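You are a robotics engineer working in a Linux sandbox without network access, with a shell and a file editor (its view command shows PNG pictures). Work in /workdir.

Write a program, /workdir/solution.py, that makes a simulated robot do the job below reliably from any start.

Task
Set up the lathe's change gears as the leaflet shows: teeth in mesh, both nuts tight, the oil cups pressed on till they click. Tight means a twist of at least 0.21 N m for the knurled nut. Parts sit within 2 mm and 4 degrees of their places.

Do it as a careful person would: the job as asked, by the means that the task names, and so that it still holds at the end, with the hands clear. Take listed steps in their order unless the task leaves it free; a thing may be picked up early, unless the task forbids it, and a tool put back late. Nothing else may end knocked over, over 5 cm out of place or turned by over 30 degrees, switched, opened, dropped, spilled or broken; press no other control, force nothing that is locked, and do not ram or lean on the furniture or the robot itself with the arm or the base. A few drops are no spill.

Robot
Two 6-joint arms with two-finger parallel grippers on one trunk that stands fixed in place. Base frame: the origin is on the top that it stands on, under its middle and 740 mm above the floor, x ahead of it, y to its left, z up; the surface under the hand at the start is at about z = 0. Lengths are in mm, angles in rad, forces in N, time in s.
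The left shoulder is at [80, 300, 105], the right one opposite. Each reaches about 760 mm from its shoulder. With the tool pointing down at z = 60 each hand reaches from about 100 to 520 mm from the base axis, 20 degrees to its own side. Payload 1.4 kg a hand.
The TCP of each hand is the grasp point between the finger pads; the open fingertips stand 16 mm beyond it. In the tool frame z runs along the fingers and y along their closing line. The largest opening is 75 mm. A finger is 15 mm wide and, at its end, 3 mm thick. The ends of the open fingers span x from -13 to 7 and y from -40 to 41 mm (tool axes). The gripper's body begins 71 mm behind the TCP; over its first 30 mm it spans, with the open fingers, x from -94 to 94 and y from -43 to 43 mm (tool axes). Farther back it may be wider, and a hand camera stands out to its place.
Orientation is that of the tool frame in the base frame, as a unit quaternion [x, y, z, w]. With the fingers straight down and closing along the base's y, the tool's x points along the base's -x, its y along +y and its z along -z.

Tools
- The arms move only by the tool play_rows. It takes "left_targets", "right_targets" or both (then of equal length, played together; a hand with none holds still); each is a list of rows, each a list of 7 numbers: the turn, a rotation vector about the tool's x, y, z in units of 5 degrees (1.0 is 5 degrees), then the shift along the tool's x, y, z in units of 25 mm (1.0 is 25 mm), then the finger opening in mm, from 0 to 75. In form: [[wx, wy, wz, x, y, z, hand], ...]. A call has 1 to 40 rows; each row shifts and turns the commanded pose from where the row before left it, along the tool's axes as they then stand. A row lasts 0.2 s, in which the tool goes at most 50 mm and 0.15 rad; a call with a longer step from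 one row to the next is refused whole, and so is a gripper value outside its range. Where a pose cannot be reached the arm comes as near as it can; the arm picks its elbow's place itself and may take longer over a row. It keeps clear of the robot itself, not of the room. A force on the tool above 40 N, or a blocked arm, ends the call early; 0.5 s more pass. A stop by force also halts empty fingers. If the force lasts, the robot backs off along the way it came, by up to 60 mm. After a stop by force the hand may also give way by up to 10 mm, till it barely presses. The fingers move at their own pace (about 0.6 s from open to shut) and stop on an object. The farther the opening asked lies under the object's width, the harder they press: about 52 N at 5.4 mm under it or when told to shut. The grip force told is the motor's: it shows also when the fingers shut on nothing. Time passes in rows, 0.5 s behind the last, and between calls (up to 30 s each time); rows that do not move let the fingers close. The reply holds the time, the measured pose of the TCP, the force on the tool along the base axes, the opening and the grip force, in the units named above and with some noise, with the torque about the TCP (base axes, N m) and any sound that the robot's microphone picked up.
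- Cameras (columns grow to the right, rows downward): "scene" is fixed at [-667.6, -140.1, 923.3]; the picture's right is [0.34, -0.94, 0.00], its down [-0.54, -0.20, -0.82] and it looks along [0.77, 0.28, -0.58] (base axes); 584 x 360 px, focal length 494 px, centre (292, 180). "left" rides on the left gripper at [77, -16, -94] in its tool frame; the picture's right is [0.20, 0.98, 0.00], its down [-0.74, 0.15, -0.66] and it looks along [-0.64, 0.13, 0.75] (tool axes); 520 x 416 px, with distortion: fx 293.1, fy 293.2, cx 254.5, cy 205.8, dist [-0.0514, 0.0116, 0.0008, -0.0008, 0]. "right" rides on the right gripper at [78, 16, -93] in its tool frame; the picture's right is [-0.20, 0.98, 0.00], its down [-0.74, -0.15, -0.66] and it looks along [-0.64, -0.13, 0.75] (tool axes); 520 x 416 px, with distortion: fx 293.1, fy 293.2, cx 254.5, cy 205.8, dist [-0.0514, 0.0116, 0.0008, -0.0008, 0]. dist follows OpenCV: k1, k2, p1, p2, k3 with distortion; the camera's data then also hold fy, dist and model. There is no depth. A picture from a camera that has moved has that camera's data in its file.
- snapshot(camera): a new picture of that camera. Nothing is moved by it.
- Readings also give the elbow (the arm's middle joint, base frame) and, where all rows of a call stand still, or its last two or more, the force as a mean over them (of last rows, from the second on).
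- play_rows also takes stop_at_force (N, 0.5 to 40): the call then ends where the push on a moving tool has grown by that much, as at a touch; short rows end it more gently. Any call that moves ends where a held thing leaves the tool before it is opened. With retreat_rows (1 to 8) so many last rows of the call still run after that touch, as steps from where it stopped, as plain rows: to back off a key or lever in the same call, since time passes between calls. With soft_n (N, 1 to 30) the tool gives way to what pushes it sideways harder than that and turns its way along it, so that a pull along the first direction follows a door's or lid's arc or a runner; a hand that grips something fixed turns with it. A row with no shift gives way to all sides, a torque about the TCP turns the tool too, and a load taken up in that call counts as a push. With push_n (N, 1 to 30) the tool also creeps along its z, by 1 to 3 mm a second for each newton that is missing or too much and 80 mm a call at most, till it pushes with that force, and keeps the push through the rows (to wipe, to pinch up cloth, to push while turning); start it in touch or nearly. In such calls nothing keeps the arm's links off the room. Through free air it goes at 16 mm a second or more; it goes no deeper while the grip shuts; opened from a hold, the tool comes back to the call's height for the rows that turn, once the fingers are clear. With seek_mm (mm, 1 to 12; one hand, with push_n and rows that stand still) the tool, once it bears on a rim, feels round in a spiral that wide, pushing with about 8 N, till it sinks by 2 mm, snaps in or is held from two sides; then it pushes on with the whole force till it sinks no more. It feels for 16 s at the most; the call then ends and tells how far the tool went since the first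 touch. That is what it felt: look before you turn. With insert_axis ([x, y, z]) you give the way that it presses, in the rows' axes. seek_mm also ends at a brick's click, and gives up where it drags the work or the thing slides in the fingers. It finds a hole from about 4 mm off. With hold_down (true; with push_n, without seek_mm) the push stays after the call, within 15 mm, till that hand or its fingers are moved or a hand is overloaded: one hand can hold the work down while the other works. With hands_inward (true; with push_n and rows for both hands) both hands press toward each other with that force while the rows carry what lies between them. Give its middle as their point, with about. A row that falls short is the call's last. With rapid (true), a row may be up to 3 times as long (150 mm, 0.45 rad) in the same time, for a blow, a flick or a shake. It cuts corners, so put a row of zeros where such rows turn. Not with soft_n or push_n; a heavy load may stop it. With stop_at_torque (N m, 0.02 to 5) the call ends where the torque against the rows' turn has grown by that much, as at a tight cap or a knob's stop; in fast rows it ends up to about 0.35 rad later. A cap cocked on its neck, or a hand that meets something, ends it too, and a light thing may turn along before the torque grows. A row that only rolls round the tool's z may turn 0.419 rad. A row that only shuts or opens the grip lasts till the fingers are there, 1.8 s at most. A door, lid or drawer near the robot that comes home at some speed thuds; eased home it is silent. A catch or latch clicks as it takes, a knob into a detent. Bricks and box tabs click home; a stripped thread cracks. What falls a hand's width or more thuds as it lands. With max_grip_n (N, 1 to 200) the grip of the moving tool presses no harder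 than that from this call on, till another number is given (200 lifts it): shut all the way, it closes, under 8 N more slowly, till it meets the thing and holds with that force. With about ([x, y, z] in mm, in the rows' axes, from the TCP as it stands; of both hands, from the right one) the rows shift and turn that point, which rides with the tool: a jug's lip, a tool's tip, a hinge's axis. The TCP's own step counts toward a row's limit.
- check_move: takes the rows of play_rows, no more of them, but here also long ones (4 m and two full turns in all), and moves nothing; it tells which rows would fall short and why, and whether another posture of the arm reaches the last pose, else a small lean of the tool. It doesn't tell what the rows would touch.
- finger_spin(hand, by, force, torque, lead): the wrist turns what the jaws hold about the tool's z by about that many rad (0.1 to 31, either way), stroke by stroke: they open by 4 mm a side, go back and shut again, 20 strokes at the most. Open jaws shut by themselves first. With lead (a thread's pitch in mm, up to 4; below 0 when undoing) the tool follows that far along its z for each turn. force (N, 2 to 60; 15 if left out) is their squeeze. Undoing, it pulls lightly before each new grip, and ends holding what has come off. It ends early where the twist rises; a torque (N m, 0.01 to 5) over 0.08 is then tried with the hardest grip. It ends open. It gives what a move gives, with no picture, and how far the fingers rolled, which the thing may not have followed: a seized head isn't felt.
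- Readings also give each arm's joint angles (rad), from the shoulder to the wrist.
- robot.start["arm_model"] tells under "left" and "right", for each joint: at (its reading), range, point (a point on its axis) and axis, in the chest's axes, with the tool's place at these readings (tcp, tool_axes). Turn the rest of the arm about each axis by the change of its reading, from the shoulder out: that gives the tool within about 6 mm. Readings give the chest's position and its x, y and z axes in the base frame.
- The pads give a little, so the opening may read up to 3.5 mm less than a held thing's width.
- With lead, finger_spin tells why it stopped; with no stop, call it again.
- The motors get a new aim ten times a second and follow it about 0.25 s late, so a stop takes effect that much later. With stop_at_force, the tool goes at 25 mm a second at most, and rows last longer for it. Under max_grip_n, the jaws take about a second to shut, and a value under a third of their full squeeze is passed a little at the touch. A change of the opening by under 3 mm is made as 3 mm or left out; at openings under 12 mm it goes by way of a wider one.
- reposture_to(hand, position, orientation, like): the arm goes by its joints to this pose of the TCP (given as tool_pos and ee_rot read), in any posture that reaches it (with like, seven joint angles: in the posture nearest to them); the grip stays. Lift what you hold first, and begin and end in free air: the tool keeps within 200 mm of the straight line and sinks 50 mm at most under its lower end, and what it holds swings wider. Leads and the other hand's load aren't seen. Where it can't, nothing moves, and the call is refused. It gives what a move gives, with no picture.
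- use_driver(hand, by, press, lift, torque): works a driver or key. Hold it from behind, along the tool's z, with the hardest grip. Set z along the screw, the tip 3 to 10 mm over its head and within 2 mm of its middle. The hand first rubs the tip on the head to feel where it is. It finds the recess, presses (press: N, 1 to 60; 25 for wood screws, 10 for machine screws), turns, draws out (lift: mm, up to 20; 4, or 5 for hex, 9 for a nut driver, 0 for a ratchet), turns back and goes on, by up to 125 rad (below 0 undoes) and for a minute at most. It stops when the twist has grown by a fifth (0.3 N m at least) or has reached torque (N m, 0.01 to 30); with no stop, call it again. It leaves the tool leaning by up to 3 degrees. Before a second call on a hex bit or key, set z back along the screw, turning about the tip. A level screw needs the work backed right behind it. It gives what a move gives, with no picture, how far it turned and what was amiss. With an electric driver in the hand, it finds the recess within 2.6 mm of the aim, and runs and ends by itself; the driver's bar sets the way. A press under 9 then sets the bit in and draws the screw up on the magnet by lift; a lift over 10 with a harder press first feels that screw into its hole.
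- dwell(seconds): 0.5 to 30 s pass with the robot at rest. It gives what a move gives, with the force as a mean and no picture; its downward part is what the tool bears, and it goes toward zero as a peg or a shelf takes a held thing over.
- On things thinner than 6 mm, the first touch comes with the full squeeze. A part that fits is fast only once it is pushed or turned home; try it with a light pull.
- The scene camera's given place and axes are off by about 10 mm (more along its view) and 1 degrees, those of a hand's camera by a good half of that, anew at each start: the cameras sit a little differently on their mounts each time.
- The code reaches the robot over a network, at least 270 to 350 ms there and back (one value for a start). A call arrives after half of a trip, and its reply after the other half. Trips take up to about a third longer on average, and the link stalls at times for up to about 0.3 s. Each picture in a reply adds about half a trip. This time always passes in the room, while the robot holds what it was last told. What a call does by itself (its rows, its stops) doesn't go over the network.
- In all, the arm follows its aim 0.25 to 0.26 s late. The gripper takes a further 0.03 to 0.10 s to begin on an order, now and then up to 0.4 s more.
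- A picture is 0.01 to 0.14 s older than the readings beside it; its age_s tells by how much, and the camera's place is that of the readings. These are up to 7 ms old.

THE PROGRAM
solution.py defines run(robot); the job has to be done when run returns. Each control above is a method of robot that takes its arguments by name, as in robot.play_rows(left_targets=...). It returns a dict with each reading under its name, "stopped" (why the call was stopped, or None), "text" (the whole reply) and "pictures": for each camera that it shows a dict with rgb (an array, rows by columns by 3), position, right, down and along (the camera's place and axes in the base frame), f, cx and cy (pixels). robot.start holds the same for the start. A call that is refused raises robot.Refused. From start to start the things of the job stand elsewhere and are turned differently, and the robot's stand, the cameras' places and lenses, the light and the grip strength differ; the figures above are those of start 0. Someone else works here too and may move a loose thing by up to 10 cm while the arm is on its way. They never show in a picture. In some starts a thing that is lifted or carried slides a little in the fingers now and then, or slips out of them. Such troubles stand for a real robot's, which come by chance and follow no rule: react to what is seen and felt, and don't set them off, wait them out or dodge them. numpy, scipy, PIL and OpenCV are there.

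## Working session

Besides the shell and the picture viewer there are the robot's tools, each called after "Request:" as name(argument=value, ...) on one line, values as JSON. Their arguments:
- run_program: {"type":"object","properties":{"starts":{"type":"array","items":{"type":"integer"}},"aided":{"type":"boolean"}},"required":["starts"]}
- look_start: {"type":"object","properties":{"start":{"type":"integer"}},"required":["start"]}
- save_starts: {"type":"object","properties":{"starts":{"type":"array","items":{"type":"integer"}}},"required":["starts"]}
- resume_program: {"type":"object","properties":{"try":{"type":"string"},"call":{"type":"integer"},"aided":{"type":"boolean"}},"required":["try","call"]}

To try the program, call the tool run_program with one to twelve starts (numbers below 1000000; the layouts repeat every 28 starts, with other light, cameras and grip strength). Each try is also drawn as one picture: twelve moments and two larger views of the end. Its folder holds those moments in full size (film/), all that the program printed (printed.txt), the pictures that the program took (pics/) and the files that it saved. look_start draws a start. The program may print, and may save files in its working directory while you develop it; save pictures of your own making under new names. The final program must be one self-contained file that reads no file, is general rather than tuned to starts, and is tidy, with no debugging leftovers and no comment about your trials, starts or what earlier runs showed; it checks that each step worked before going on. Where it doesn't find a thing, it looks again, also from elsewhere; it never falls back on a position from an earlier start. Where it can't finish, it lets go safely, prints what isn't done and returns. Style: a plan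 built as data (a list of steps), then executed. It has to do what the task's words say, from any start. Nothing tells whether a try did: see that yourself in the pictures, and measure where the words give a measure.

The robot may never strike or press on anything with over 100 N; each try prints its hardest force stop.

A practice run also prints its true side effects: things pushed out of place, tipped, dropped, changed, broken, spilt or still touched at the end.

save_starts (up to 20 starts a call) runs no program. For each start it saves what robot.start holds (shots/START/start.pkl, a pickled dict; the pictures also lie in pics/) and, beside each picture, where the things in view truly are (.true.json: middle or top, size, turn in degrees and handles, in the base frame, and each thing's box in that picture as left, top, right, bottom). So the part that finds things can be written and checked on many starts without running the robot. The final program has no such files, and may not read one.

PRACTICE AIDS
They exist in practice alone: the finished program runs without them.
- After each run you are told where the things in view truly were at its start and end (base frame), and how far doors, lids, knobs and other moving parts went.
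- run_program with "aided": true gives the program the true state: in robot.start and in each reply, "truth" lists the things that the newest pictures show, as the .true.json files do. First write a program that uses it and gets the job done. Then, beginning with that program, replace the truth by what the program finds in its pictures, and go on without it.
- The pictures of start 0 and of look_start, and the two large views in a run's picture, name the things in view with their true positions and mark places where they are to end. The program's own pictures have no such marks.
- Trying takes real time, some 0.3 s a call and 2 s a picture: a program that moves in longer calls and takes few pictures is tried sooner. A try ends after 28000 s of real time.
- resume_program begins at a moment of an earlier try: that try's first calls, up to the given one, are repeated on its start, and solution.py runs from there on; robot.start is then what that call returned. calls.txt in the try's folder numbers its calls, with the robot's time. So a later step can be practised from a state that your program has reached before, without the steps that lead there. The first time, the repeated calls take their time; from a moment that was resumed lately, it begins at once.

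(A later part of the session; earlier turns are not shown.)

```bash
cd /workdir; cat src/04_room.py src/05_belief.py
```

```text
# ---------------------------------------------------------------- room to move

def balls_along(start, end, radius):
    """A row of overlapping balls: x, y, z, radius."""
    count = int(np.linalg.norm(np.subtract(end, start)) / (1.3 * radius)) + 2
    return np.c_[np.linspace(start, end, count), np.full(count, radius)]


# Sections of a finger: z, half thickness, far edge, near edge.
FINGER_SECTIONS = ((14, 1.8, -7, 7), (8, 2.3, -12, 8), (1, 2.7, -18, 9), (-7, 3.2, -24, 9), (-16, 4.5, -31, 9),
                   (-27, 6.5, -39, 9), (-40, 9, -49, 10), (-60, 13, -95, 10))
FINGER_BALLS = np.vstack([balls_along((far + half, half, z), (near - half, half, z), half)
                          for z, half, far, near in FINGER_SECTIONS])
BODY_BALLS = np.vstack([balls_along((-74, y, -92), (-5, y, -92), 23) for y in (-21, 21)]
                       + [balls_along((-44, 0, -115), (-44, 0, -185), 31)])
CAMERA_BALLS = np.vstack([[(85, 16, -103, 21)], balls_along((0, 0, -125), (72, 14, -118), 13)])


def hand_balls(gap, camera_side):
    """The hand in its own frame. Parts far from the fingertips are less sure, and so made larger."""
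    finger = FINGER_BALLS + [0, gap / 2, 0, 0]
    balls = np.vstack([finger, finger * [1, -1, 1, 1], BODY_BALLS, CAMERA_BALLS * [1, camera_side, 1, 1]])
    balls[:, 3] += 0.05 * (14 - balls[:, 2])
    return balls


def placed(frame, balls):
    return np.c_[apply(frame, balls[:, :3]), balls[:, 3]]


@functools.cache
def thing_balls(kind):
    points = outline(kind, UP * 1000, teeth=False)[0][::2] if kind.slab else np.vstack(solids(kind))
    return np.c_[points, np.full(len(points), 2.0)]


def blocks_of(kind, frame):
    """A thing as rounded blocks: the frame of the middle, then three half sides and the corner radius."""
    blocks = [(frame @ pose((x, 0, (top + bottom) / 2)), (0, 0, (top - bottom) / 2, radius))
              for x, radius, bottom, top, _ in kind.rounds if top > bottom]
    if kind.slab:
        bottom, top, (_, _, corner), (length, width, _) = kind.slab
        blocks.append((frame @ pose(UP * (top + bottom) / 2), (length - corner, width - corner, (top - bottom) / 2, corner)))
    return blocks


def rod(start, end, radius):
    """A round block from one point to another."""
    way = np.subtract(end, start)
    axes = Rotation.align_vectors([way], [UP])[0].as_matrix()
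    return pose(np.add(start, end) / 2, axes), (0, 0, np.linalg.norm(way) / 2 + radius / 3, radius)


class Room:
    """Blocks to keep away from."""

    def __init__(self, blocks):
        self.inward = np.array([inverse(frame)[:3] for frame, _ in blocks])
        self.sizes = np.array([size for _, size in blocks], float)

    def clearance(self, balls):
        """The least distance between the balls and the blocks."""
        local = self.inward[:, :, :3] @ balls[:, :3].T + self.inward[:, :, 3:]
        beyond = np.abs(local) - self.sizes[:, :3, None]
        sideways = np.hypot(*np.maximum(beyond[:, :2], 0).swapaxes(0, 1)) - self.sizes[:, 3:]
        return (np.hypot(np.maximum(sideways, 0), np.maximum(beyond[:, 2], 0)) - balls[:, 3]).min()


# ---------------------------------------------------------------- what is believed

class Belief:
    """One Kalman filter over the errors of both arms and the places of all things."""

    def __init__(self):
        self.mean, self.spread = np.zeros(0), np.zeros((0, 0))

    def add(self, sigmas):
        slot = slice(len(self.mean), len(self.mean) + len(sigmas))
        self.mean, self.spread = np.pad(self.mean, (0, len(sigmas))), np.pad(self.spread, (0, len(sigmas)))
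        self.forget(slot, sigmas)
        return slot

    def forget(self, slot, sigmas):
        self.mean[slot] = self.spread[slot] = self.spread[:, slot] = 0
        self.spread[slot, slot] = np.diag(np.square(sigmas))

    def learn(self, slopes, noise, information, pull):
        shared = self.spread @ slopes.T
        gain = shared @ np.linalg.inv(np.eye(len(pull)) + information @ (slopes @ shared + noise))
        self.mean += gain @ pull
        self.spread -= gain @ information @ shared.T
        self.spread = (self.spread + self.spread.T) / 2


class Thing:
    """A thing on the table, in a hand or on the plate."""

    RESTING = (0.003, 0.003, 0.2, 20, 20, 0.3)
    UNSURE = (0.003, 0.003, 0.3, 50, 50, 0.3)

    def __init__(self, belief, kind, frame, sigmas=RESTING):
        self.belief, self.kind, self.anchor = belief, kind, frame
        self.trust, self.seen_from = 0.0, np.inf
        self.slot = belief.add(sigmas)

    @property
    def frame(self):
        return nudged(self.anchor, self.belief.mean[self.slot])

    def put(self, frame, sigmas=RESTING):
        self.anchor = frame
        self.belief.forget(self.slot, sigmas)
```

```bash
cd /workdir; cat src/06_arm.py src/07_bench.py
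```

```text
# ---------------------------------------------------------------- one arm

class Failure(Exception):
    """A step did not work."""


class Stopped(Failure):
    """The robot ended a move early."""


class Arm:
    """An arm with its camera: where it truly is, and how to move it there."""

    FRICTION = np.array([0.0035, 0.0035, 0.0035, 0.0105, 0.008, 0.0075])        # rad, without load
    TRAIL = np.array([0, 0, 0, 0.6, 0.6, 0.6])      # rows by which a joint is slower than the first three
    FINEST = np.array([0.001, 0.0015, 0.002, 0.002, 0.002, 0.004])
    PLAY = (0.002, 0.0025, 0.0025, 0.003, 0.003, 0.003)
    STIFFNESS = np.array([85, 85, 85, 42, 13, 15])      # N m / rad

    def __init__(self, robot, side, belief):
        self.robot, self.side, self.belief = robot, side, belief
        self.chain = Chain(robot.start["arm_model"][side], np.array(robot.start["chest position"]))
        self.offsets, self.play_slot = belief.add([0.015] * 3 + [0.05] * 3), belief.add(self.PLAY)
        self.sag, self.load_sag = belief.add([0.003, 0.005, 0.02, 0.02]), belief.add([0.003, 0.004, 0.01, 0.01])
        self.stand, self.wrist = belief.add([0.015] * 3 + [12] * 3), belief.add([0.04] * 3 + [4] * 3)
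        self.held, self.in_hand = None, np.eye(4)
        # Whatever the joints' errors, the readings place the hand about right in the middle of its reach.
        middle = pose(self.chain.base * [1, 1, 0] + (330, 0, 60), hand_axes(0, 0))
        self.q = self.chain.joints(middle)
        belief.learn(self.slopes(middle[:3, 3])[3:], np.zeros((3, 3)), np.eye(3) / 4 ** 2, np.zeros(3))
        self.read(robot.start)
        self.command, self.push, self.opening = self.q.copy(), 0.0, min(self.gap, 75.0)
        self.told_mount = inverse(self.chain.forward(self.q)) @ camera_of(robot.start["pictures"][side])
        self.mount, self.practised, self.resting, self.clicks = self.told_mount, False, False, 0
        self.rest_bearing, self.rest_height = self.bearing(self.tool[:3, 3]), max(self.tool[2, 3], 160)

    def read(self, reply):
        told = pose(reply[self.side + "_tool_pos"], Rotation.from_quat(reply[self.side + "_ee_rot"]).as_matrix())
        q = self.chain.joints(told)
        self.q = np.array(reply[self.side + "_joint angles"])[Chain.MOVING] if q is None else q
        self.gap, self.reply = reply[self.side + "_finger_gap"], reply

    # ---- where it truly is

    def torques(self, q):
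        """What the arm's own weight and its load put on joints two to five (N m)."""
        tool, points, axes = self.chain.links(q)
        middles = np.array([points[1] + points[2], points[2] + points[3], 2 * points[4], points[5] + tool[:3, 3]]) / 2
        levers = np.cross(np.vstack([middles, tool[:3, 3]])[None] - points[1:5, None], UP * -0.0098)
        moments = np.einsum("jmk,jk->jm", levers, axes[1:5])
        carried = np.array([[1, 1, 0.5, 0.8], [0, 1, 0.5, 0.8], [0, 0, 0.5, 0.8], [0, 0, 0, 0.8]])
        return (moments[:, :4] * carried).sum(1), moments[:, 4] * (self.held.kind.mass if self.held else 0)

    def bend(self, q):
        mean, (own, load) = self.belief.mean, self.torques(q)
        return mean[self.offsets] + np.r_[0, mean[self.sag] * own + mean[self.load_sag] * load, 0]

    def footing(self):
        foot = pose(self.chain.base)
        return twisted(foot, self.belief.mean[self.stand]) @ inverse(foot)

    def tool_at(self, q):
        return self.footing() @ twisted(self.chain.forward(q + self.bend(q)), self.belief.mean[self.wrist])

    @property
    def tool(self):
        return self.tool_at(self.q + self.belief.mean[self.play_slot])

    def joints_for(self, tool):
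        """The readings at which the fingers truly stand at this pose; None if out of reach."""
        flange = inverse(self.footing()) @ tool @ inverse(twisted(np.eye(4), self.belief.mean[self.wrist]))
        bent = self.chain.joints(flange)
        return None if bent is None else bent - self.bend(bent - self.belief.mean[self.offsets])

    def slopes(self, origin):
        """How the hand's pose, taken about a point, changes with each number of the belief."""
        def screws(axes, points):
            return np.vstack([axes.T, np.cross(axes, origin - points).T])

        def body(frame):
            return np.hstack([screws(frame[:3, :3].T, frame[:3, 3]), np.vstack([np.zeros((3, 3)), frame[:3, :3]])])
        _, points, axes = self.chain.links(self.q + self.bend(self.q))
        joints, (own, load) = screws(axes, points), self.torques(self.q)
        slopes = np.zeros((6, len(self.belief.mean)))
        slopes[:, self.offsets] = slopes[:, self.play_slot] = joints
        slopes[:, self.sag], slopes[:, self.load_sag] = joints[:, 1:5] * own, joints[:, 1:5] * load
        slopes[:, self.stand], slopes[:, self.wrist] = body(pose(self.chain.base)), body(self.tool)
        return slopes

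    def balls(self, q, gap, loaded=True):
        """The hand, what it holds and the forearm, at these readings."""
        tool, points, axes = self.chain.links(q + self.bend(q))
        footing = self.footing()
        tool, points = footing @ twisted(tool, self.belief.mean[self.wrist]), apply(footing, points)
        parts = [placed(tool, hand_balls(gap, np.sign(self.mount[1, 3]))), balls_along(points[2], points[3], 45),
                 np.r_[points[4], 50][None]]
        if self.held and loaded:
            parts.append(placed(tool @ self.in_hand, thing_balls(self.held.kind)))
        return np.vstack(parts)

    def blocks(self):
        """The whole arm as it stands, as something to keep away from."""
        tool, points, _ = self.chain.links(self.q)
        rods = [(points[1], points[2], 45), (points[2], points[3], 45), (points[4], apply(tool, (-44, 0, -60)), 60),
                apply(tool, [(-20, 0, -70), (0, 0, 5)]).tolist() + [45], apply(tool, [(0, 0, -120), (85, 0, -105)]).tolist() + [40]]
        return [rod(*each) for each in rods]

    def bearing(self, point):
        """The direction in which a point lies from the arm's base."""
        return np.arctan2(point[1] - self.chain.base[1], point[0] - self.chain.base[0])

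    def distance(self, point):
        return np.linalg.norm(point[:2] - self.chain.base[:2])

    # ---- its camera

    def find_mount(self, data):
        """Learns from the fingers in a picture how the camera sits; tells whether they showed well."""
        mount, quality = find_mount(Picture(data, self.told_mount), self.gap)
        if quality > 0.5:
            self.mount = mount
        return quality > 0.5

    def snapshot(self):
        data = self.robot.snapshot(camera=self.side)["pictures"][self.side]
        q = self.chain.joints(camera_of(data) @ inverse(self.told_mount))
        self.q = self.q if q is None else q
        return data

    def develop(self, data):
        picture = Picture(data, self.tool @ self.mount)
        mask_hand(picture, self.tool, self.gap)
        return picture

    # ---- moving

    def row(self, twist):
        return [float(value) for value in np.r_[twist[:3] / np.radians(5), twist[3:] / 25, self.opening]]

    def play(self, path, then_open=None, **options):
        """Commands a row for each set of joint angles, more where one is too far, and then an opening."""
        self.resting = False
        path = [self.command] + [q for start, end in zip([self.command, *path], path)
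                                 for q in self.steps(start, end, 48, 0.147)]
        rows = [self.row(twist_between(self.chain.forward(a), self.chain.forward(b))) for a, b in zip(path, path[1:])]
        if then_open is not None:
            self.opening = float(np.clip(then_open, 0, 75))
            rows, path = rows + [self.row(np.zeros(6))], path + path[-1:]
        for first in range(0, len(rows), 40):
            try:
                self.read(self.robot.play_rows(**{self.side + "_targets": rows[first:first + 40]}, **options))
            except self.robot.Refused as refusal:
                raise Failure(f"a move was refused: {refusal}") from refusal
            self.belief.forget(self.play_slot, self.PLAY)
            self.command = np.array(path[:first + 41][-1])
            self.clicks += len(re.findall("heard.*(snap|click)", self.reply["text"]))
            if self.reply["stopped"]:
                self.command, self.push = self.q.copy(), 0.0
                raise Stopped(self.reply["stopped"])

    def give(self, q, force):
        """How far the soft joints must be sent beyond q to press with a force (N, base axes)."""
        tool, points, axes = self.chain.links(q)
        return np.cross(axes, tool[:3, 3] - points) @ force / 1000 / self.STIFFNESS

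    def bearing_down(self, q, push):
        """The same for carrying the load and pushing down."""
        return self.give(q, UP * ((9.8 * self.held.kind.mass if self.held else 0.0) - push))

    def dead_band(self, q):
        """By how much friction keeps each joint behind its command."""
        return self.FRICTION + 0.0022 * np.r_[0, np.abs(sum(self.torques(q))[:2]), 0, 0, 0]

    def steps(self, start, end, pace, swing):
        """Rows' worth of joint angles from one set to another, each at most pace mm and swing rad."""
        tools = [self.chain.forward(q) for q in np.linspace(start, end, 5)]
        twists = np.array([twist_between(a, b) for a, b in zip(tools, tools[1:])]) * 4
        count = int(np.linalg.norm(twists.reshape(-1, 2, 3) / [[swing], [pace]], axis=2).max()) + 1
        return list(np.linspace(start, end, count + 1)[1:])

    def go(self, stations, pace=30.0, push=0.0, free=True, **options):
        """Moves through sets of joint angles, leading each joint by its friction; free tells that nothing is touched."""
        lead, aims, exact = np.zeros(6), [], pace < 25
        for start, end in zip([self.q, *stations], stations):
            lead = np.where(np.abs(end - start) > self.FINEST, np.sign(end - start), lead)
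            path = self.steps(start, end, pace, min(0.14, pace / 120))
            beyond = lead * self.dead_band(end) + self.bearing_down(end, push)
            aims += [q + beyond + self.TRAIL * (path[0] - start) * exact for q in path]
        self.push = push
        self.play(aims + [stations[-1] + beyond], **options)
        if free:
            self.track_command(stations[-1] - self.q, lead, exact)

    def track_command(self, shortfall, lead, exact):
        """What friction does not explain of a shortfall shows that the command is not where it was thought to be."""
        doubt = (np.where(lead, 0.35, 1.3) * self.dead_band(self.q) + 0.003) * (1 if exact else 2.5)
        self.command -= shortfall - np.clip(shortfall, -doubt, doubt) * (1 - 0.3 * np.abs(lead) * exact)

    def within_reach(self, tool, margin=0.03):
        """The readings for a pose, or None if it is too near the arm's limits."""
        q = self.joints_for(tool)
        return q if self.chain.margin(q) >= margin else None

    def reach(self, tool):
        q = self.within_reach(tool, 0.0)
        if q is None:
            raise Failure(f"the {self.side} hand cannot reach {np.round(tool[:3, 3])}")
        return q

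    def line(self, end, start=None):
        """Joint angles along a straight line of the hand."""
        start = self.tool if start is None else start
        twist = nudge_between(start, end)
        count = int(max(np.linalg.norm(twist[3:]) / 25, np.linalg.norm(twist[:3]) / 0.2)) + 1
        return [self.reach(nudged(start, twist * (k + 1) / count)) for k in range(count)]

    def settle(self, tool, within, height_within):
        """Nudges the hand until it stands at a pose, urging on the joints that stick."""
        urge = np.zeros(6)
        for attempt in range(5):
            miss = nudge_between(self.tool_at(self.q), tool) * [30, 30, 15, 1, 1, within / height_within]
            if np.linalg.norm(miss) < within * (1 + 0.15 * attempt):
                break
            before, goal = self.q, self.reach(tool)
            self.go([goal + urge], pace=6.0)
            stuck = (np.abs(self.q - before) < 0.3 * np.abs(goal - before)) & (np.abs(goal - self.q) > self.FINEST)
            urge = stuck * (urge + (0.1 * self.dead_band(goal) + 0.001) * np.sign(goal - before))

    def holds(self, kind):
        """Whether the fingers are shut on something as wide as this kind."""
        return self.opening == 0 and -4 < self.gap - kind.grip[0] < 2.5

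    def release(self, opening):
        """Stops pushing and opens the fingers."""
        self.push = 0.0
        self.play([self.q], then_open=opening)


# ---------------------------------------------------------------- the bench and what is seen on it

@dataclass
class Sighting:
    merit: float
    kind: Kind
    frame: np.ndarray


def gap_between(first, second):
    """The level distance between the middles of two things or sightings."""
    return np.linalg.norm((apply(first.frame, first.kind.middle) - apply(second.frame, second.kind.middle))[:2])


def overlap(first, second):
    """By how much two things or sightings would be in each other's way."""
    reaches = [each.kind.girth + (4 if each.kind is BUSHING and lies(each.frame) else 0) for each in (first, second)]
    return sum(reaches) - gap_between(first, second)


class Bench:
    """The arms and the things, kept up to date from pictures."""

    FIT_NOISE = spread_of(0.002, 0.002, 0.15, 0.25)
    SIGHT = 450.0       # how far from a hand's camera parts are sought
    TRUSTED = 0.3

    def __init__(self, robot, wanted):
        self.robot, self.belief, self.wanted = robot, Belief(), list(wanted)
        self.arms = [Arm(robot, side, self.belief) for side in ("left", "right")]
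        self.main = self.plate = self.rack = self.last_known = None
        self.loose, self.fitted, self.fixtures = [], [], [(MAST, np.eye(4))]
        self.toppled, self.searches = set(), 0      # the kinds of which a part may lie on its side; searches in vain
        self.woods = {"scene": [], "left": [], "right": []}

    @property
    def helper(self):
        return self.arms[self.main is self.arms[0]]

    def standing(self, but=None):
        """Kind and frame of the things that stay where they are."""
        plate = [] if self.plate in (None, but) else [(PLATE, self.plate.frame)]
        return plate + [(kind, self.plate.frame @ place) for kind, place in self.fitted] + self.fixtures

    def carried(self, but=None):
        return [(arm.held.kind, arm.tool @ arm.in_hand) for arm in self.arms if arm.held not in (None, but)]

    def shapes(self, but=None):
        """Kind and frame of every known thing that is not in a hand."""
        loose = [(thing.kind, thing.frame) for thing in self.loose if thing is not but and thing.trust > self.TRUSTED]
        ribs = [(RIB, upright(*thing.frame[:2, 3], 0, yaw_of(self.rack))) for thing in self.loose
                if thing.kind is WASHER and self.on_rack(thing.frame[:3, 3])]
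        return self.standing(but) + loose + ribs

    def candidates(self, kind):
        things = [thing for thing in self.loose if thing.kind is kind and thing.trust > self.TRUSTED]
        return sorted(things, key=lambda thing: -thing.trust)

    def on_rack(self, point):
        return (np.abs(apply(inverse(self.rack), point)[:2]) < (165, 38)).all()

    def level_for(self, kind, point):
        """The height of what a part lies on at this place."""
        if (np.abs(apply(inverse(self.plate.frame), point)[:2]) < (108, 52)).all():
            return PLATE.slab[1]
        return RACK_TOP if kind in (BAR, WASHER) and self.on_rack(point) else 0.0

    # ---- pictures

    def look(self, arm):
        """A picture from a hand's camera, or from the scene camera if there is no arm."""
        if arm:
            picture = arm.develop(arm.snapshot())
        else:
            data = self.robot.snapshot(camera="scene")["pictures"]["scene"]
            picture = Picture(data, camera_of(data))
        for other in self.arms:
            points = other.chain.links(other.q)[1]
            foot = points[0] * [1, 1, 0]
            picture.cover_balls(balls_along(foot, points[1], 40))
            picture.cover([foot + grid((-45, 45), (-112, 112), 4)], grow=2)
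            if other is not arm:
                picture.cover_balls(np.vstack([other.balls(other.q, other.gap), balls_along(points[1], points[2], 45)]))
        woods, tint = self.woods[arm.side if arm else "scene"], picture.wood_tint()
        woods += [] if tint is None else [tint]
        picture.wood = np.median(woods, axis=0) if woods else WOOD
        return picture

    @staticmethod
    def in_front(picture, kind, frame, shapes):
        """Those of the shapes that may hide some of a thing."""
        def off_sight(other, place):
            way = frame[:3, 3] - picture.eye
            share = np.clip((place[:3, 3] - picture.eye) @ way / (way @ way), 0, 1)
            return np.linalg.norm(place[:3, 3] - picture.eye - share * way) - other.radius - other.height
        return [shape for shape in shapes if off_sight(*shape) < kind.radius]

    def share_in_view(self, picture, kind, frame, shapes):
        middle = apply(frame, kind.middle)
        points = 0.7 * apply(frame, np.vstack(solids(kind))) + 0.3 * middle
        shown = picture.shows(points)
        for other, place in self.in_front(picture, kind, frame, shapes):
            shown &= ~hides(other, place, points, picture.eye, 0.5)
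        return shown.mean()

    # ---- finding parts

    def guesses(self, picture, kind):
        """Scores and frames of what has a kind's colour and silhouette."""
        if kind is BAR:
            frame, score = vote_bar([picture], upright(*picture.eye[:2]), self.SIGHT)
            return [(score, self.rested(picture, kind, shifted(frame, UP * RACK_TOP)))]
        found = []
        for frame in blots(picture, kind, self.SIGHT):
            found.append(match(picture, kind, self.rested(picture, kind, frame), kind.radius / 2 + 6))
            if kind in self.toppled and kind in ROLLING:
                found += self.lying_guesses(picture, kind, frame)
        return found

    def lying_guesses(self, picture, kind, blot):
        """The same for a part on its side; of one whose ends look alike, with its top toward the main arm."""
        def attempt(heading):
            frame = shifted(laid(kind, blot[:3, 3], heading), UP * 2)
            frame = shifted(frame, UP * (kind.middle[2] - apply(frame, kind.middle)[2]))
            return match(picture, kind, self.rested(picture, kind, frame), kind.height / 3 + 6)
        turns = np.arange(-4, 12 if kind is BUSHING else 4) + 0.5
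        rough = sorted(map(attempt, self.main.bearing(blot[:3, 3]) + np.pi + turns * np.pi / 8), key=lambda each: -each[0])
        return [max([first] + [attempt(pointing(first[1]) + more) for more in (0.13, -0.13)], key=lambda each: each[0])
                for first in rough[:4] if first[0] > 0.3]

    def rested(self, picture, kind, frame):
        """The frame slid along the line of sight until the thing lies on something."""
        middle = apply(frame, kind.middle)
        rise = middle[2] - underside(kind, frame) if lies(frame) else kind.middle[2]
        for level in (PLATE.slab[1], RACK_TOP, 0.0):
            place = picture.on_level(picture.project(middle), level + rise)[0]
            if self.level_for(kind, place) == level:
                break
        return shifted(frame, place - middle)

    def sightings(self, picture):
        """The wanted parts that a picture shows; of two in one place, the likelier."""
        found, kept, solid = [], [], self.standing() + self.carried()
        for kind in set(self.wanted):
            for score, frame in self.guesses(picture, kind):
                if score > 0.3 and self.share_in_view(picture, kind, frame, solid) > 0.6:
                    fit = fit_thing(picture, kind, frame, spread_of(0.01, 0.15 if lies(frame) else 0.05, 4, 1), (4, 3, 2, 2),
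                                    self.in_front(picture, kind, frame, solid))
                    if lies(frame):
                        score, frame = 0.9 * score, laid(kind, apply(frame, kind.middle), pointing(fit.frame), underside(kind, frame))
                    found.append(Sighting(score * fit.quality * min(fit.count / 25, 1), kind, frame))
        for sighting in sorted(found, key=lambda each: -each.merit):
            if sighting.merit > 0.22 and not any(overlap(sighting, other) > 4 for other in kept):
                kept.append(sighting)
        return kept

    def review(self, picture):
        """Brings the loose parts up to date with a picture; returns those that it shows."""
        unseen, seen = list(self.loose), []
        for sighting in self.sightings(picture):
            distance = np.linalg.norm(sighting.frame[:3, 3] - picture.eye)
            near = [thing for thing in unseen if thing.kind is sighting.kind
                    and gap_between(thing, sighting) < 10 + 0.04 * max(distance, thing.seen_from)]
            thing = min(near, key=lambda each: gap_between(each, sighting), default=None)
            if thing:
                unseen.remove(thing)
            elif sighting.merit < 0.45 and any(other.trust > 0.6 and gap_between(other, sighting) < other.kind.radius + 5
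                                               for other in unseen):
                continue
            else:
                thing = Thing(self.belief, sighting.kind, sighting.frame)
            if distance < max(1.2 * thing.seen_from, 220):
                thing.put(sighting.frame)
                thing.seen_from = distance
            thing.trust = min(thing.trust + sighting.merit * min(1, 350 / distance), 1.5)
            seen.append(thing)
        for thing in unseen:
            distance = np.linalg.norm(thing.frame[:3, 3] - picture.eye)
            if any(gap_between(thing, other) < thing.kind.girth + other.kind.girth - 8 for other in seen):
                thing.trust -= 200 / distance
            elif distance < 420 and self.share_in_view(picture, thing.kind, thing.frame,
                                                       self.shapes(thing) + self.carried()) > 0.9:
                thing.trust -= (200 / distance) ** 2
        self.loose = seen + [thing for thing in unseen if thing.trust > 0]
        return seen

    # ---- measuring

    def expectation(self, arm, thing):
        """How a thing's place in the camera's view depends on the belief, and how unsure it is."""
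        slopes = -arm.slopes(thing.frame[:3, 3])
        slopes[:, thing.slot] = np.eye(6)
        return slopes, slopes @ self.belief.spread @ slopes.T + self.FIT_NOISE

    def learn(self, arm, picture, thing, fit):
        sight = thing.frame[:3, 3] - picture.eye
        along = np.r_[0, 0, 0, sight * np.linalg.norm(sight) * 0.15 / (picture.focal[0] * thing.kind.radius)]
        self.belief.learn(self.expectation(arm, thing)[0], self.FIT_NOISE + np.outer(along, along), fit.information,
                          fit.information @ nudge_between(thing.frame, fit.frame) + fit.pull)
        picture.camera = arm.tool @ arm.mount

    def fit(self, arm, picture, thing, starts, reaches):
        others = self.in_front(picture, thing.kind, starts[0], self.shapes(thing) + self.carried())
        return fit_best(picture, thing.kind, starts, self.expectation(arm, thing)[1], reaches, others)

    def measure_part(self, arm, picture, thing):
        """Learns exactly where a part is that a review has just shown; tells whether its edges agreed."""
        starts = [thing.frame @ pose((slide, 0, 0)) for slide in ((0, 4, -4, 8, -8) if thing.kind.slab else (0,))]
        fit = self.fit(arm, picture, thing, starts, (8, 5, 3, 2, 2))
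        if fit.quality > 0.45 and thing.kind.teeth:
            thing.put(thing.frame @ upright(0, 0, 0, yaw_of(inverse(thing.frame) @ fit.frame)))
        if fit.quality > 0.45:
            self.learn(arm, picture, thing, fit)
        return fit.quality > 0.45

    def measure_plate(self, arm, picture):
        """Learns from the plate where it is expected; tells whether it was there."""
        frame = self.plate.frame
        around = [shifted(frame, direction(way) * 7) for way in np.arange(4) * np.pi / 2]
        for starts, reaches in (([frame], (5, 3, 2, 2)), ([frame, *around], (16, 12, 8, 5, 3, 2, 2))):
            fit = self.fit(arm, picture, self.plate, starts, reaches)
            if fit.count < 20:
                break
            if fit.quality > 0.52 + 9 / fit.count:
                self.learn(arm, picture, self.plate, fit)
                return True
        return False

    def recognise_plate(self, arm, picture):
        """Seeks the plate near where it is expected, either way round; tells whether it was found."""
        rough, score = vote_plate([picture], self.plate.frame, 120)
        ways = (0, np.pi) if self.main is None else (np.pi * (abs(wrap(yaw_of(rough) - yaw_of(self.plate.frame))) > 1.6),)
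        starts = [rough @ upright(0, 0, 0, way) @ pose((slide, 0, 0)) for way in ways for slide in (0, -6, 6)]
        fit = self.fit(arm, picture, self.plate, starts, (16, 12, 8, 5, 3, 2, 2))
        if score < 0.2 or fit.quality < 0.55 or fit.count < 80:
            return False
        if self.main in (None, arm):
            self.plate.put(upright(*fit.frame[:2, 3], 0, yaw_of(fit.frame)), Thing.UNSURE)
        self.learn(arm, picture, self.plate, fit)
        return True

    def measure_held(self, arm, picture):
        """Learns how a part sits in the fingers. Returns how far it has slid in them; None if it does not show well."""
        def shows(points):
            local = apply(inverse(tool), points)
            return picture.shows(points) | before_fingers(local, arm.mount[:3, 3], arm.gap) & picture.frames(points)
        tool, kind = arm.tool, arm.held.kind
        frame, pads = tool @ arm.in_hand, tool[:3, 1]
        lever = adjoint(shifted(tool @ pose((0, 0, 10)), -frame[:3, 3]))
        spread = lever @ np.diag(np.square([0.008, 0.012, 0.008, 2 if kind.slab else 0.8, 0.4, 0.6])) @ lever.T
        fit = fit_best(picture, kind, [frame], spread, (6, 4, 3, 2, 2), shows=shows)
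        if fit.quality < 0.85:
            across = unit(np.cross(pads, apply(frame, kind.middle) - picture.eye))
            starts = [shifted(frame, across * aside + np.cross(across, pads) * deeper)
                      for aside in np.arange(-12, 13, 3) for deeper in (0, -5, 5)]
            other = fit_best(picture, kind, starts, spread, (6, 4, 3, 2, 2), shows=shows)
            moved = abs((other.frame - fit.frame)[:3, 3] @ across) > 2
            fit = other if other.quality > fit.quality + (0.08 if moved else 0.2) else fit
        if fit.quality < 0.45:
            return None
        arm.in_hand = inverse(tool) @ fit.frame
        return np.linalg.norm((fit.frame - frame)[:3, 3])

    def height_on_stud(self, picture, kind, axis, lowest, highest):
        """How high a picture shows a part on a stud's axis; None if it does not show it there."""
        others, fits = self.standing() + self.carried(), []
        for height in np.arange(lowest, highest, 2.5):
            frame = axis @ upright(0, 0, height)
            points = 0.8 * apply(frame, np.vstack(solids(kind))) + 0.2 * apply(frame, kind.middle)
            if picture.sample(kind.colour, points).sum() > 0.3 * picture.shows(points).sum():
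                fits.append(fit_thing(picture, kind, frame, spread_of(0.01, 0.01, 0.3, 2), (4, 3, 2, 2), others))
        best = max(fits, key=lambda fit: fit.quality * fit.count / (fit.count + 10), default=None)
        return (inverse(axis) @ best.frame)[2, 3] if best and best.quality > 0.5 else None
```

```bash
cd /workdir; sed -n 1,62p src/03_picture.py; cat src/08_route.py src/09_survey.py
```

```text
# ---------------------------------------------------------------- pictures

# Ranges of log(red / green), log(blue / green) and log brightness, each less that of the wooden top.
COLOURS = {
    "teal": ((-2, -0.27), (0.08, 0.4), (-1.6, 0.5)),
    "blue": ((-2, -0.19), (0.29, 2), (-2.2, 0.5)),
    "red": ((0.4, 3), (0.03, 0.6), (-2, 0.5)),
    "fiber": ((0.11, 0.42), (-0.2, 0.13), (-2.2, 0.3)),
    "bronze": ((0.17, 0.8), (-3, -0.25), (-2.2, 1)),
    "brass": ((-0.08, 0.26), (-3, -0.25), (-2, 1)),
    "steel": ((-0.24, -0.04), (0.11, 0.38), (-0.95, 1.5)),
    "black": ((-0.24, -0.02), (0.1, 0.44), (-4, -0.6)),
    "white": ((-0.25, -0.04), (0.12, 0.5), (0.05, 2)),
}
WOOD = np.array([0.12, -0.25, 4.9])


def tints(rgb):
    logs = np.log(cv2.GaussianBlur(rgb.astype(np.float32), (0, 0), 1.0) + 6)
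    return np.dstack([logs[..., 0] - logs[..., 1], logs[..., 2] - logs[..., 1], logs.mean(2)])


def camera_of(data):
    """The pose that a picture reports for its camera."""
    axes = np.array([data["right"], data["down"], data["along"]]).T
    return pose(data["position"], Rotation.from_matrix(axes).as_matrix())


class Picture:
    """One picture, with the place of its camera and a mask of what is not hidden by the hand."""

    def __init__(self, data, camera):
        self.rgb, self.camera = np.asarray(data["rgb"]), camera
        self.focal = np.array([data["f"], data.get("fy", data["f"])])
        self.centre = np.array([data["cx"], data["cy"]])
        self.dist = np.array(data.get("dist", np.zeros(5)), float)
        self.clear = np.ones(self.rgb.shape[:2], bool)
        self.tints, self.wood, self.stains = tints(self.rgb), np.zeros(3), {}
        root = np.sqrt(self.rgb.astype(np.float32) + 4) * 22
        self.sharp, self.soft = (cv2.GaussianBlur(root, (0, 0), blur) for blur in (0.6, 1.2))

    @property
    def eye(self):
        return self.camera[:3, 3]

    def depth(self, points):
        return (points - self.eye) @ self.camera[:3, 2]

    def project(self, points):
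        local = (np.atleast_2d(points) - self.eye) @ self.camera[:3, :3]
        x, y = np.clip(local[:, :2] / np.maximum(local[:, 2:], 1), -2.5, 2.5).T
        k1, k2, p1, p2 = self.dist[:4]
        square = x * x + y * y
        scale = 1 + k1 * square + k2 * square ** 2
        return np.c_[x * scale + 2 * p1 * x * y + p2 * (square + 2 * x * x),
                     y * scale + 2 * p2 * x * y + p1 * (square + 2 * y * y)] * self.focal + self.centre

    def on_level(self, pixels, z):
        """Where the rays of these pixels meet a level plane; far off if they do not."""
        flat = (np.atleast_2d(pixels) - self.centre) / self.focal


# ---------------------------------------------------------------- ways through the room

class Router:
    """Finds clear ways for one arm among the things as they now stand."""

    LEVEL = 118.0       # nothing but the leaflet and the robot stands as high
    # Ways to get up there within the arm's reach: lean outward (rad) and shift outward (mm).
    EXITS = ((0, 0), (0.15, 0), (0, -50), (0.3, 0), (0, 50), (0.15, -110), (0.5, 0), (0.15, 90), (0.3, -200), (0.4, 130))

    def __init__(self, bench, arm, but=None, alone=False):
        self.arm = arm
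        blocks = [block for shape in bench.shapes(but) for block in blocks_of(*shape)]
        for other in bench.arms:
            blocks += [] if other is arm else stand_blocks(other) + ([] if alone else other.blocks())
        self.room, self.body = Room(blocks), Room(stand_blocks(arm) + TRUNK)
        self.doubt = 0 if arm.practised else 12

    def clearance(self, q, gap, loaded=True):
        """How far the arm keeps from the things, the table and the robot's own keep-out zone."""
        balls = self.arm.balls(q, gap, loaded)
        wide = placed(self.arm.chain.forward(q), hand_balls(75, np.sign(self.arm.mount[1, 3])))
        large = balls[balls[:, 3] > 5]
        return min(self.room.clearance(balls), (large[:, 2] - large[:, 3]).min() + 6, self.body.clearance(wide) + 5)

    def clear(self, stations, gap, margin):
        return all(self.clearance(q, gap) >= margin for q in stations)

    def lowest(self, q, gap):
        balls = self.arm.balls(q, gap)
        return (balls[:, 2] - balls[:, 3]).min()

    def exits(self, q, gap):
        """Up to three clear ways from q to the travelling level, the plainest first."""
        arm, tool, found = self.arm, self.arm.tool_at(q), []
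        rise = self.LEVEL + self.doubt - self.lowest(q, gap)
        if rise < 3:
            return [[q]]
        margin = min(5, self.clearance(q, gap) - 1)
        outward, knee = direction(arm.bearing(tool[:3, 3])), shifted(tool, UP * min(rise / 2, 15))
        for lean, shift in self.EXITS:
            top = nudged(tool, np.r_[np.cross(outward, UP) * lean, outward * shift + UP * (rise + 30 * lean)])
            if arm.within_reach(top) is not None:
                with contextlib.suppress(Failure):
                    way = [q] + (arm.line(knee, tool) if arm.within_reach(knee) is not None else [])
                    way += arm.line(top, arm.tool_at(way[-1]))
                    if self.clear(way[1:], gap, margin):
                        found.append(way)
            if len(found) == 3:
                break
        return found

    def crossing(self, stations, gap):
        """Whether the joints may sweep from station to station at the travelling level."""
        margin = min(10 + self.doubt, self.clearance(stations[0], gap) - 1, self.clearance(stations[-1], gap) - 1)
        for start, end in zip(stations, stations[1:]):
            count = int(np.abs((end - start) * [500, 400, 300, 200, 200, 120]).max() / 20) + 1
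            for q in np.linspace(start, end, count + 1)[1:]:
                if self.clearance(q, gap) < margin or self.lowest(q, gap) < self.LEVEL - 10:
                    return False
        return True

    def detours(self, start, end):
        """Stations between two others: none, or with the hand drawn in and up."""
        yield []
        for radius, z, tilt in ((210, 200, 0.35), (155, 190, 0.2), (150, 175, 0.05)):
            for shares in ((0.5,), (0, 1)):
                bearings = [self.arm.chain.signs[0] * (start[0] + (end[0] - start[0]) * share) for share in shares]
                stations = [self.arm.within_reach(lookout(self.arm, bearing, radius, z, tilt)) for bearing in bearings]
                yield stations if all(q is not None for q in stations) else []

    def route(self, goal, gap):
        """Stations from where the arm is to the goal; None if there is no clear way."""
        arm, end = self.arm, self.arm.tool_at(goal)
        if np.linalg.norm((end - arm.tool)[:2, 3]) < 50 and np.abs(goal - arm.q).max() < 0.7:
            with contextlib.suppress(Failure):
                way = arm.line(end)
                if self.clear(way, gap, min(5, self.clearance(arm.q, gap) - 1, self.clearance(goal, gap) - 1)):
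                    return way
        ways = list(itertools.product(self.exits(arm.q, gap), self.exits(goal, gap)))
        for choices in zip(*(self.detours(out[-1], back[-1]) for out, back in ways)):
            for (out, back), vias in zip(ways, choices):
                if self.crossing([out[-1], *vias, back[-1]], gap):
                    return out[1:] + vias + back[::-1]
        return None

    def travel(self, tools, margin=4.0):
        """Goes to the first of these poses that has a clear way to it; tells whether one had."""
        gap = max(self.arm.gap, self.arm.opening)
        for tool in tools:
            goal = self.arm.within_reach(tool)
            if goal is not None and self.clearance(goal, gap) >= margin + self.doubt:
                way = self.route(goal, gap)
                if way:
                    self.arm.go(way)
                    return True
        return False


def stand_blocks(arm):
    foot = arm.chain.base * [1, 1, 0]
    return [(pose(foot + UP * 75), (0, 0, 75, 63)), (pose(foot + UP * 4), (38, 105, 4, 0))]


TRUNK = [(pose(UP * 75), (0, 0, 75, 42))]


def views(arm, point, distance, turns=(0, 0.4, -0.4, 0.8, -0.8, 1.3, -1.3), tilts=(0.22, 0.05, 0.45, 0.7, 0.95, -0.25)):
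    """Poses from which the hand's camera sees a point in front of its fingers."""
    for turned, tilt in sorted(itertools.product(turns, tilts),
                               key=lambda pair: turns.index(pair[0]) + tilts.index(pair[1])):
        axes = hand_axes(arm.bearing(point) + turned, tilt)
        yield pose(point - axes[:, 2] * distance, axes)


def lookout(arm, bearing, radius, z, tilt):
    return pose(arm.chain.base * [1, 1, 0] + direction(bearing) * radius + UP * z, hand_axes(bearing, tilt))


# ---------------------------------------------------------------- getting to know the bench

def inward(arm):
    """The sense of turning that takes an arm toward the other."""
    return -np.sign(arm.chain.base[1])


def rest(bench, arm, bearing=None):
    """Draws the hand up and in over its own base."""
    bearing = arm.rest_bearing if bearing is None else bearing
    poses = [lookout(arm, bearing, radius, arm.rest_height, tilt) for radius in (150, 200) for tilt in (0.1, 0.4, 0.8)]
    arm.resting = Router(bench, arm).travel(poses, margin=-10)


def find_plate(bench):
    """Finds the plate from afar, and makes the arm that is nearer to it the main one. Returns its pictures."""
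    for turned in (0, 0.6, 1.2, 1.8):
        for arm in bench.arms:
            arm.opening = 0.0
            rest(bench, arm, arm.rest_bearing + inward(arm) * turned)
        frame, score = vote_plate([bench.look(arm) for arm in [None, *bench.arms]], pose((300, 0, 0)), 450)
        if score > 0.4:
            bench.plate = Thing(bench.belief, PLATE, frame, Thing.UNSURE)
            arm = min(bench.arms, key=lambda each: each.distance(frame[:3, 3]))
            pictures = practise(bench, arm)
            if arm.practised:
                bench.main = arm
                return pictures
            bench.plate = None
    raise Failure("the gear plate was not found")


def practise(bench, arm):
    """Looks at the plate from several sides to learn the arm's errors; returns the pictures that showed it."""
    arm.opening, pictures, cameras = 0.0, [], []
    for turned, distance in ((0, 165), (0.7, 145), (-0.7, 145), (0, 130), (0.35, 200), (-0.35, 240), (0, 300), (0.5, 300)):
        poses = views(arm, apply(bench.plate.frame, PLATE.middle), distance, turns=(turned, turned / 2))
        if len(pictures) < 4 and Router(bench, arm).travel(poses):
            picture = bench.look(arm)
            if pictures and bench.measure_plate(arm, picture) or bench.recognise_plate(arm, picture):
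                pictures.append(picture)
                cameras.append(inverse(bench.plate.frame) @ picture.camera)
    for picture, camera in zip(pictures, cameras):
        picture.camera = bench.plate.frame @ camera
    arm.practised = len(pictures) >= 2
    return pictures


def find_rack_and_leaflet(bench, pictures):
    """Places the rack by the bar that lies on it, and the leaflet that stands behind it."""
    middle = bench.plate.frame[:3, 3]
    bar, score = vote_bar(pictures, upright(*middle[:2]), 300)
    if score < 0.4:
        return False
    if apply(inverse(bar), middle)[1] > 0:
        bar = bar @ upright(0, 0, 0, np.pi)
    leaflet = vote_leaflet(pictures, bar @ pose((0, 100, 0)))[0]
    bench.rack = bar @ pose((52, 0, 0))
    bench.fixtures += [(LEAFLET, leaflet @ LEAFLET_LEAN), (RACK, bench.rack)]
    return True


def take_turn(bench, arm):
    """Gets the other arm out of the way and this one ready; tells whether it is."""
    for other in bench.arms:
        if other is not arm and not other.resting:
            rest(bench, other)
    if not arm.practised:
        practise(bench, arm)
    return arm.practised


def look_round(bench, arm):
    """Takes a picture and learns from all that it shows; returns it, and the loose parts in it."""
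    picture = bench.look(arm)
    bench.measure_plate(arm, picture)
    return picture, bench.review(picture)


def sweep(arm, radius, tilt, bearings):
    """For each bearing, poses that look outward over the table."""
    for bearing in bearings:
        yield arm, [lookout(arm, bearing * inward(arm), radius + farther, z, tilt + lean)
                    for z in (155, 180) for farther in (0, 40, -60, -110) for lean in (0, 0.15, 0.3)]


def near_sweep(arm):
    return sweep(arm, 130, 0.02, (-0.7, -0.1, 0.5, 1.1, 1.7, 2.2))


def survey(bench):
    """Finds the plate, the rack and the leaflet, and the parts that lie near."""
    for arm in bench.arms:
        if not any(arm.find_mount(data) for data in itertools.chain([bench.robot.start["pictures"][arm.side]],
                                                                    (arm.snapshot() for _ in range(2)))):
            print(f"The {arm.side} fingers do not show well in their camera.")
    pictures = find_plate(bench)
    for arm, poses in near_sweep(bench.main):
        if Router(bench, arm).travel(poses):
            pictures.append(bench.look(arm))
            bench.measure_plate(arm, pictures[-1])
    if not find_rack_and_leaflet(bench, pictures):
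        raise Failure("the tie bar was not found on its rack")
    for picture in pictures:
        bench.review(picture)


def search(bench, kind):
    """Looks from one place after another until a part of this kind is known."""
    main, helper = bench.main, bench.helper
    hints = [(main, views(main, bench.last_known, 150, turns=(turned, turned / 2))) for turned in (0, 0.9, -0.9)]
    far = (1.9, 1.4, 0.9, 0.4, -0.1, -0.6)
    for arm, poses in itertools.chain(hints * (bench.last_known is not None), sweep(main, 300, 0.25, far), near_sweep(main),
                                      near_sweep(helper), sweep(helper, 300, 0.25, far[:4])):
        if bench.candidates(kind):
            break
        if take_turn(bench, arm):
            arm.opening = 0.0
            if Router(bench, arm).travel(poses):
                look_round(bench, arm)
    bench.last_known = None
    if not bench.candidates(kind):
        raise Failure(f"no {kind.name} was found")
```

```bash
cd /workdir; cat src/10_fetch.py src/12_plan.py
```

```text
# ---------------------------------------------------------------- picking up and setting down

TURNS = (0, 0.3, -0.3, 0.6, -0.6, 0.9, -0.9, 1.2, -1.2, 1.5, -1.5, 1.8, -1.8)
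TILTS = (0.22, 0.35, 0.1, 0.47, -0.05, -0.2, 0.6, -0.35, 0.7, 0.8, -0.5, 0.87, 0.94, 1.0)


@dataclass
class Grasp:
    """One way to take hold of a part: the heading and tilt of the fingers, and how far they open beyond it."""
    arm: Arm
    kind: Kind
    heading: float
    tilt: float
    spare: float = 24.0

    @property
    def opening(self):
        return self.kind.grip[0] + self.spare

    def tool(self, frame, above=0.0):
        """The hand's pose round a part that stands at this frame."""
        heading = self.heading
        if self.kind.slab:
            heading += wrap(yaw_of(frame) - heading, np.pi)
        axes = hand_axes(heading, self.tilt)
        position = frame[:3, 3] - axes @ [4.5 * self.tilt, 0, 12] * [1, 1, 0]
        return pose(position + UP * (self.kind.grip[1] + 16 * np.cos(self.tilt) + 7 * abs(np.sin(self.tilt)) + above), axes)

    def hover(self, frame):
        return self.tool(frame, self.kind.height - self.kind.grip[1] + 6) @ pose((0, 0, -20))

    def clearance(self, router, frame):
        """The least room that the hand has on its way down and while it shuts."""
        low, high = (self.arm.within_reach(tool, 0.05) for tool in (self.tool(frame), self.hover(frame)))
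        if low is None or high is None:
            return -np.inf
        return min(router.clearance(q, gap) for q, gap in
                   ((low, self.opening), (low, self.kind.grip[0]), ((low + high) / 2, self.opening), (high, self.opening)))


def grasps(bench, arm, thing, suits):
    """An arm's clear ways to take a part, each with its cost: roomy ones first, and those that suit."""
    kind, frame, ranked = thing.kind, thing.frame, []
    router, bearing = Router(bench, arm, but=thing, alone=True), arm.bearing(frame[:3, 3])
    headings = yaw_of(frame) + np.array([0, np.pi]) if kind.slab else bearing + np.array(TURNS)
    for tilt in TILTS:
        rooms = [(grasp, grasp.clearance(router, frame)) for grasp in
                 (Grasp(arm, kind, heading, tilt, spare) for heading in headings for spare in (24, 14))]
        costs = [(3 * abs(tilt - TILTS[0]) + 0.5 * abs(wrap(grasp.heading - bearing)) + (24 - grasp.spare) / 12
                  + 0.6 * max(8 - room, 0), grasp) for grasp, room in rooms if room > 1]
        if costs:
            unsuited = arm is bench.main and not suits(inverse(costs[0][1].tool(frame)) @ frame)
            ranked += [(cost + 4 * unsuited, grasp) for cost, grasp in sorted(costs, key=lambda pair: pair[0])[:4]]
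        if ranked and min(cost for cost, _ in ranked) < 0.5:
            break
    return sorted(ranked, key=lambda pair: pair[0])


def choices(bench, kind, suits):
    """Parts of a kind, each with a grasp: the main arm's good ones, then those that take more trouble."""
    costly = []
    for thing in bench.candidates(kind):
        ranked = grasps(bench, bench.main, thing, suits)
        good = [(thing, grasp) for cost, grasp in ranked[:6] if cost < 6]
        yield from good
        costly += [(cost, thing, grasp) for cost, grasp in ranked[len(good):]]
    for thing in bench.candidates(kind):
        costly += [(cost + 5, thing, grasp) for cost, grasp in grasps(bench, bench.helper, thing, suits)]
    yield from (choice[1:] for choice in sorted(costly, key=lambda choice: choice[0])[:30])


def approach(bench, kind, suits):
    """Takes a hand to just above a part and measures it from there; returns the part and the grasp."""
    for _ in range(8):
        search(bench, kind)
        for thing, grasp in choices(bench, kind, suits):
            arm, expected = grasp.arm, thing.frame
            if take_turn(bench, arm):
                arm.opening = grasp.opening
                if Router(bench, arm).travel([grasp.hover(expected)], margin=0):
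                    break
        else:
            raise Failure(f"there is no clear way to the {kind.name}")
        picture, seen = look_round(bench, arm)
        if thing not in seen or not bench.measure_part(arm, picture, thing):
            thing.trust, bench.last_known = min(thing.trust, bench.TRUSTED), expected[:3, 3]
        elif (np.linalg.norm((thing.frame - expected)[:3, 3]) < 12
              and grasp.clearance(Router(bench, arm, but=thing), thing.frame) > 1):
            return thing, grasp
    raise Failure(f"no {kind.name} could be seen well from close by")


def lift(arm, height):
    """Raises the hand by a height, or as far as it reaches."""
    for share in (1, 0.6, 0.3):
        top = shifted(arm.tool, UP * height * share)
        if arm.within_reach(top) is not None:
            return arm.go(arm.line(top), pace=15)


def take_hold(arm, thing, grasp):
    """Goes down round a part and shuts the fingers on it."""
    tool = grasp.tool(thing.frame)
    above = shifted(tool, UP * (thing.kind.height - thing.kind.grip[1] + 4))
    arm.go(arm.line(above) + arm.line(shifted(tool, UP * 2), above), pace=8)
    arm.settle(tool, 1.2, 2.0)
    if arm.tool[2, 3] - tool[2, 3] > 2.5:
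        arm.go([arm.reach(tool)], pace=3, push=1.5, free=False)
    if arm.tool[2, 3] - tool[2, 3] > 3.5:
        raise Failure(f"the fingers did not get down round the {thing.kind.name}")
    arm.play([], then_open=0, max_grip_n=200)
    if not arm.holds(thing.kind):
        raise Failure(f"the fingers missed the {thing.kind.name}")
    arm.held, arm.in_hand = thing, inverse(arm.tool) @ thing.frame
    arm.in_hand[1, 3] -= apply(arm.in_hand, UP * (thing.kind.grip[1] + 5))[1]
    if thing.kind.slab:
        arm.in_hand = inverse(tool) @ thing.frame @ pose((0, 0, tool[2, 3] - arm.tool[2, 3]))


def let_go(arm, kind, spare=14):
    """Opens the fingers and draws them up off whatever lies between them."""
    arm.held = None
    arm.release(max(kind.grip[0], arm.gap * (arm.opening == 0)) + spare)
    lift(arm, kind.height - kind.grip[1] + 25)


def check_hold(arm):
    if not arm.holds(arm.held.kind):
        raise Failure(f"the {arm.held.kind.name} slipped out of the fingers")


def turned_to(arm, frame, heading):
    """The hand's pose that puts the held part at a frame, turned about its axis so that the hand has this heading."""
    return frame @ upright(0, 0, 0, heading - heading_of(frame @ inverse(arm.in_hand))) @ inverse(arm.in_hand)


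def free_places(bench, kind):
    """Bare places before the leaflet, those that lie best for the main arm first."""
    middle, main = bench.plate.frame[:3, 3] * [1, 1, 0], bench.main
    room, steps = Room([block for shape in bench.shapes() for block in blocks_of(*shape)]), np.arange(-400, 401, 25)
    places = [place for place in grid(steps, steps, 0) + middle
              if place[0] > 20 and apply(inverse(bench.rack), place)[1] < 30 and np.linalg.norm(place - middle) < 400
              and 200 < main.distance(place) < 490 and room.clearance(np.r_[place + UP * 10, kind.radius][None]) > 35]
    return sorted(places, key=lambda place: abs(main.distance(place) - 320) + 0.3 * np.linalg.norm(place - middle))


def set_down(bench, arm):
    """Stands the held part on a free place of the table."""
    thing, router = arm.held, Router(bench, arm)
    for place, turned in itertools.product(free_places(bench, thing.kind), TURNS):
        heading, frame = arm.bearing(place) + turned, pose(place)
        low = arm.within_reach(turned_to(arm, frame, heading), 0.05)
        again = Grasp(bench.main, thing.kind, bench.main.bearing(place), TILTS[0])
        if (low is not None and router.clearance(low, thing.kind.grip[0] + 14, loaded=False) > 2
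                and again.clearance(Router(bench, bench.main, alone=True), frame) > 6
                and router.travel([turned_to(arm, shifted(frame, UP * 20), heading)], margin=0)):
            break
    else:
        raise Failure(f"there is no place to set the {thing.kind.name} down")
    check_hold(arm)
    bench.measure_held(arm, look_round(bench, arm)[0])
    arm.settle(turned_to(arm, shifted(frame, UP * 6), heading), 2.0, 4.0)
    arm.go(arm.line(turned_to(arm, shifted(frame, -UP * 2), heading)), pace=3, push=1.5, free=False)
    stood = arm.tool @ arm.in_hand
    thing.put(upright(*stood[:2, 3], 0, yaw_of(stood)))
    bench.loose.append(thing)
    let_go(arm, thing.kind)


def fetch(bench, kind, suits):
    """Takes a part into the main hand, in a grip that suits; by way of the table if no such grip reaches it."""
    for _ in range(4):
        thing, grasp = approach(bench, kind, suits)
        arm, bench.last_known = grasp.arm, thing.frame[:3, 3]
        take_hold(arm, thing, grasp)
        bench.loose.remove(thing)
        lift(arm, 25)
        check_hold(arm)
        if arm is bench.main and suits(arm.in_hand):
            return
        set_down(bench, arm)
    raise Failure(f"the {kind.name} could not be taken in a suitable grip")


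# ---------------------------------------------------------------- the plan

@dataclass(frozen=True)
class Step:
    kind: Kind
    stud: str
    seat: float         # the height of the part's underside when it is home
    way: object = Fitting.slide_on


PLAN = [
    Step(BUSHING, "A", 18.5), Step(BUSHING, "B", 18.5), Step(BUSHING, "C", 18.5),
    Step(STEEL, "A", 21.7), Step(IRON, "B", 21.7, Fitting.mesh_in), Step(SPACER, "C", 21.7),
    Step(SPACER, "A", 45.4), Step(BRASS, "B", 45.4, Fitting.drop_on_dogs), Step(FIBER, "C", 45.4, Fitting.mesh_in),
    Step(BAR, "B", 70.0), Step(WASHER, "A", 78.0), Step(WASHER, "C", 78.0),
    Step(NUT, "A", 82.0, Fitting.screw_on), Step(NUT, "C", 82.0, Fitting.screw_on),
    Step(CUP, "A", 97.2, Fitting.snap_on), Step(CUP, "B", 83.0, Fitting.snap_on), Step(CUP, "C", 97.2, Fitting.snap_on),
]


def clear_hands(bench):
    """Sets down whatever is still held and draws both arms back."""
    for arm in bench.arms:
        with contextlib.suppress(Failure):
            if arm.held:
                set_down(bench, arm)
        with contextlib.suppress(Failure):
            rest(bench, arm)


def run(robot):
    bench, to_do = Bench(robot, [step.kind for step in PLAN]), list(PLAN)
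    try:
        survey(bench)
        while to_do:
            Fitting(bench, to_do[0]).carry_out()
            to_do.pop(0)
    except Failure as trouble:
        print(f"Giving up: {trouble}.")
    clear_hands(bench)
    print("Not done: " + ", ".join(f"{step.kind.name} on {step.stud}" for step in to_do) if to_do else "All done.")
```

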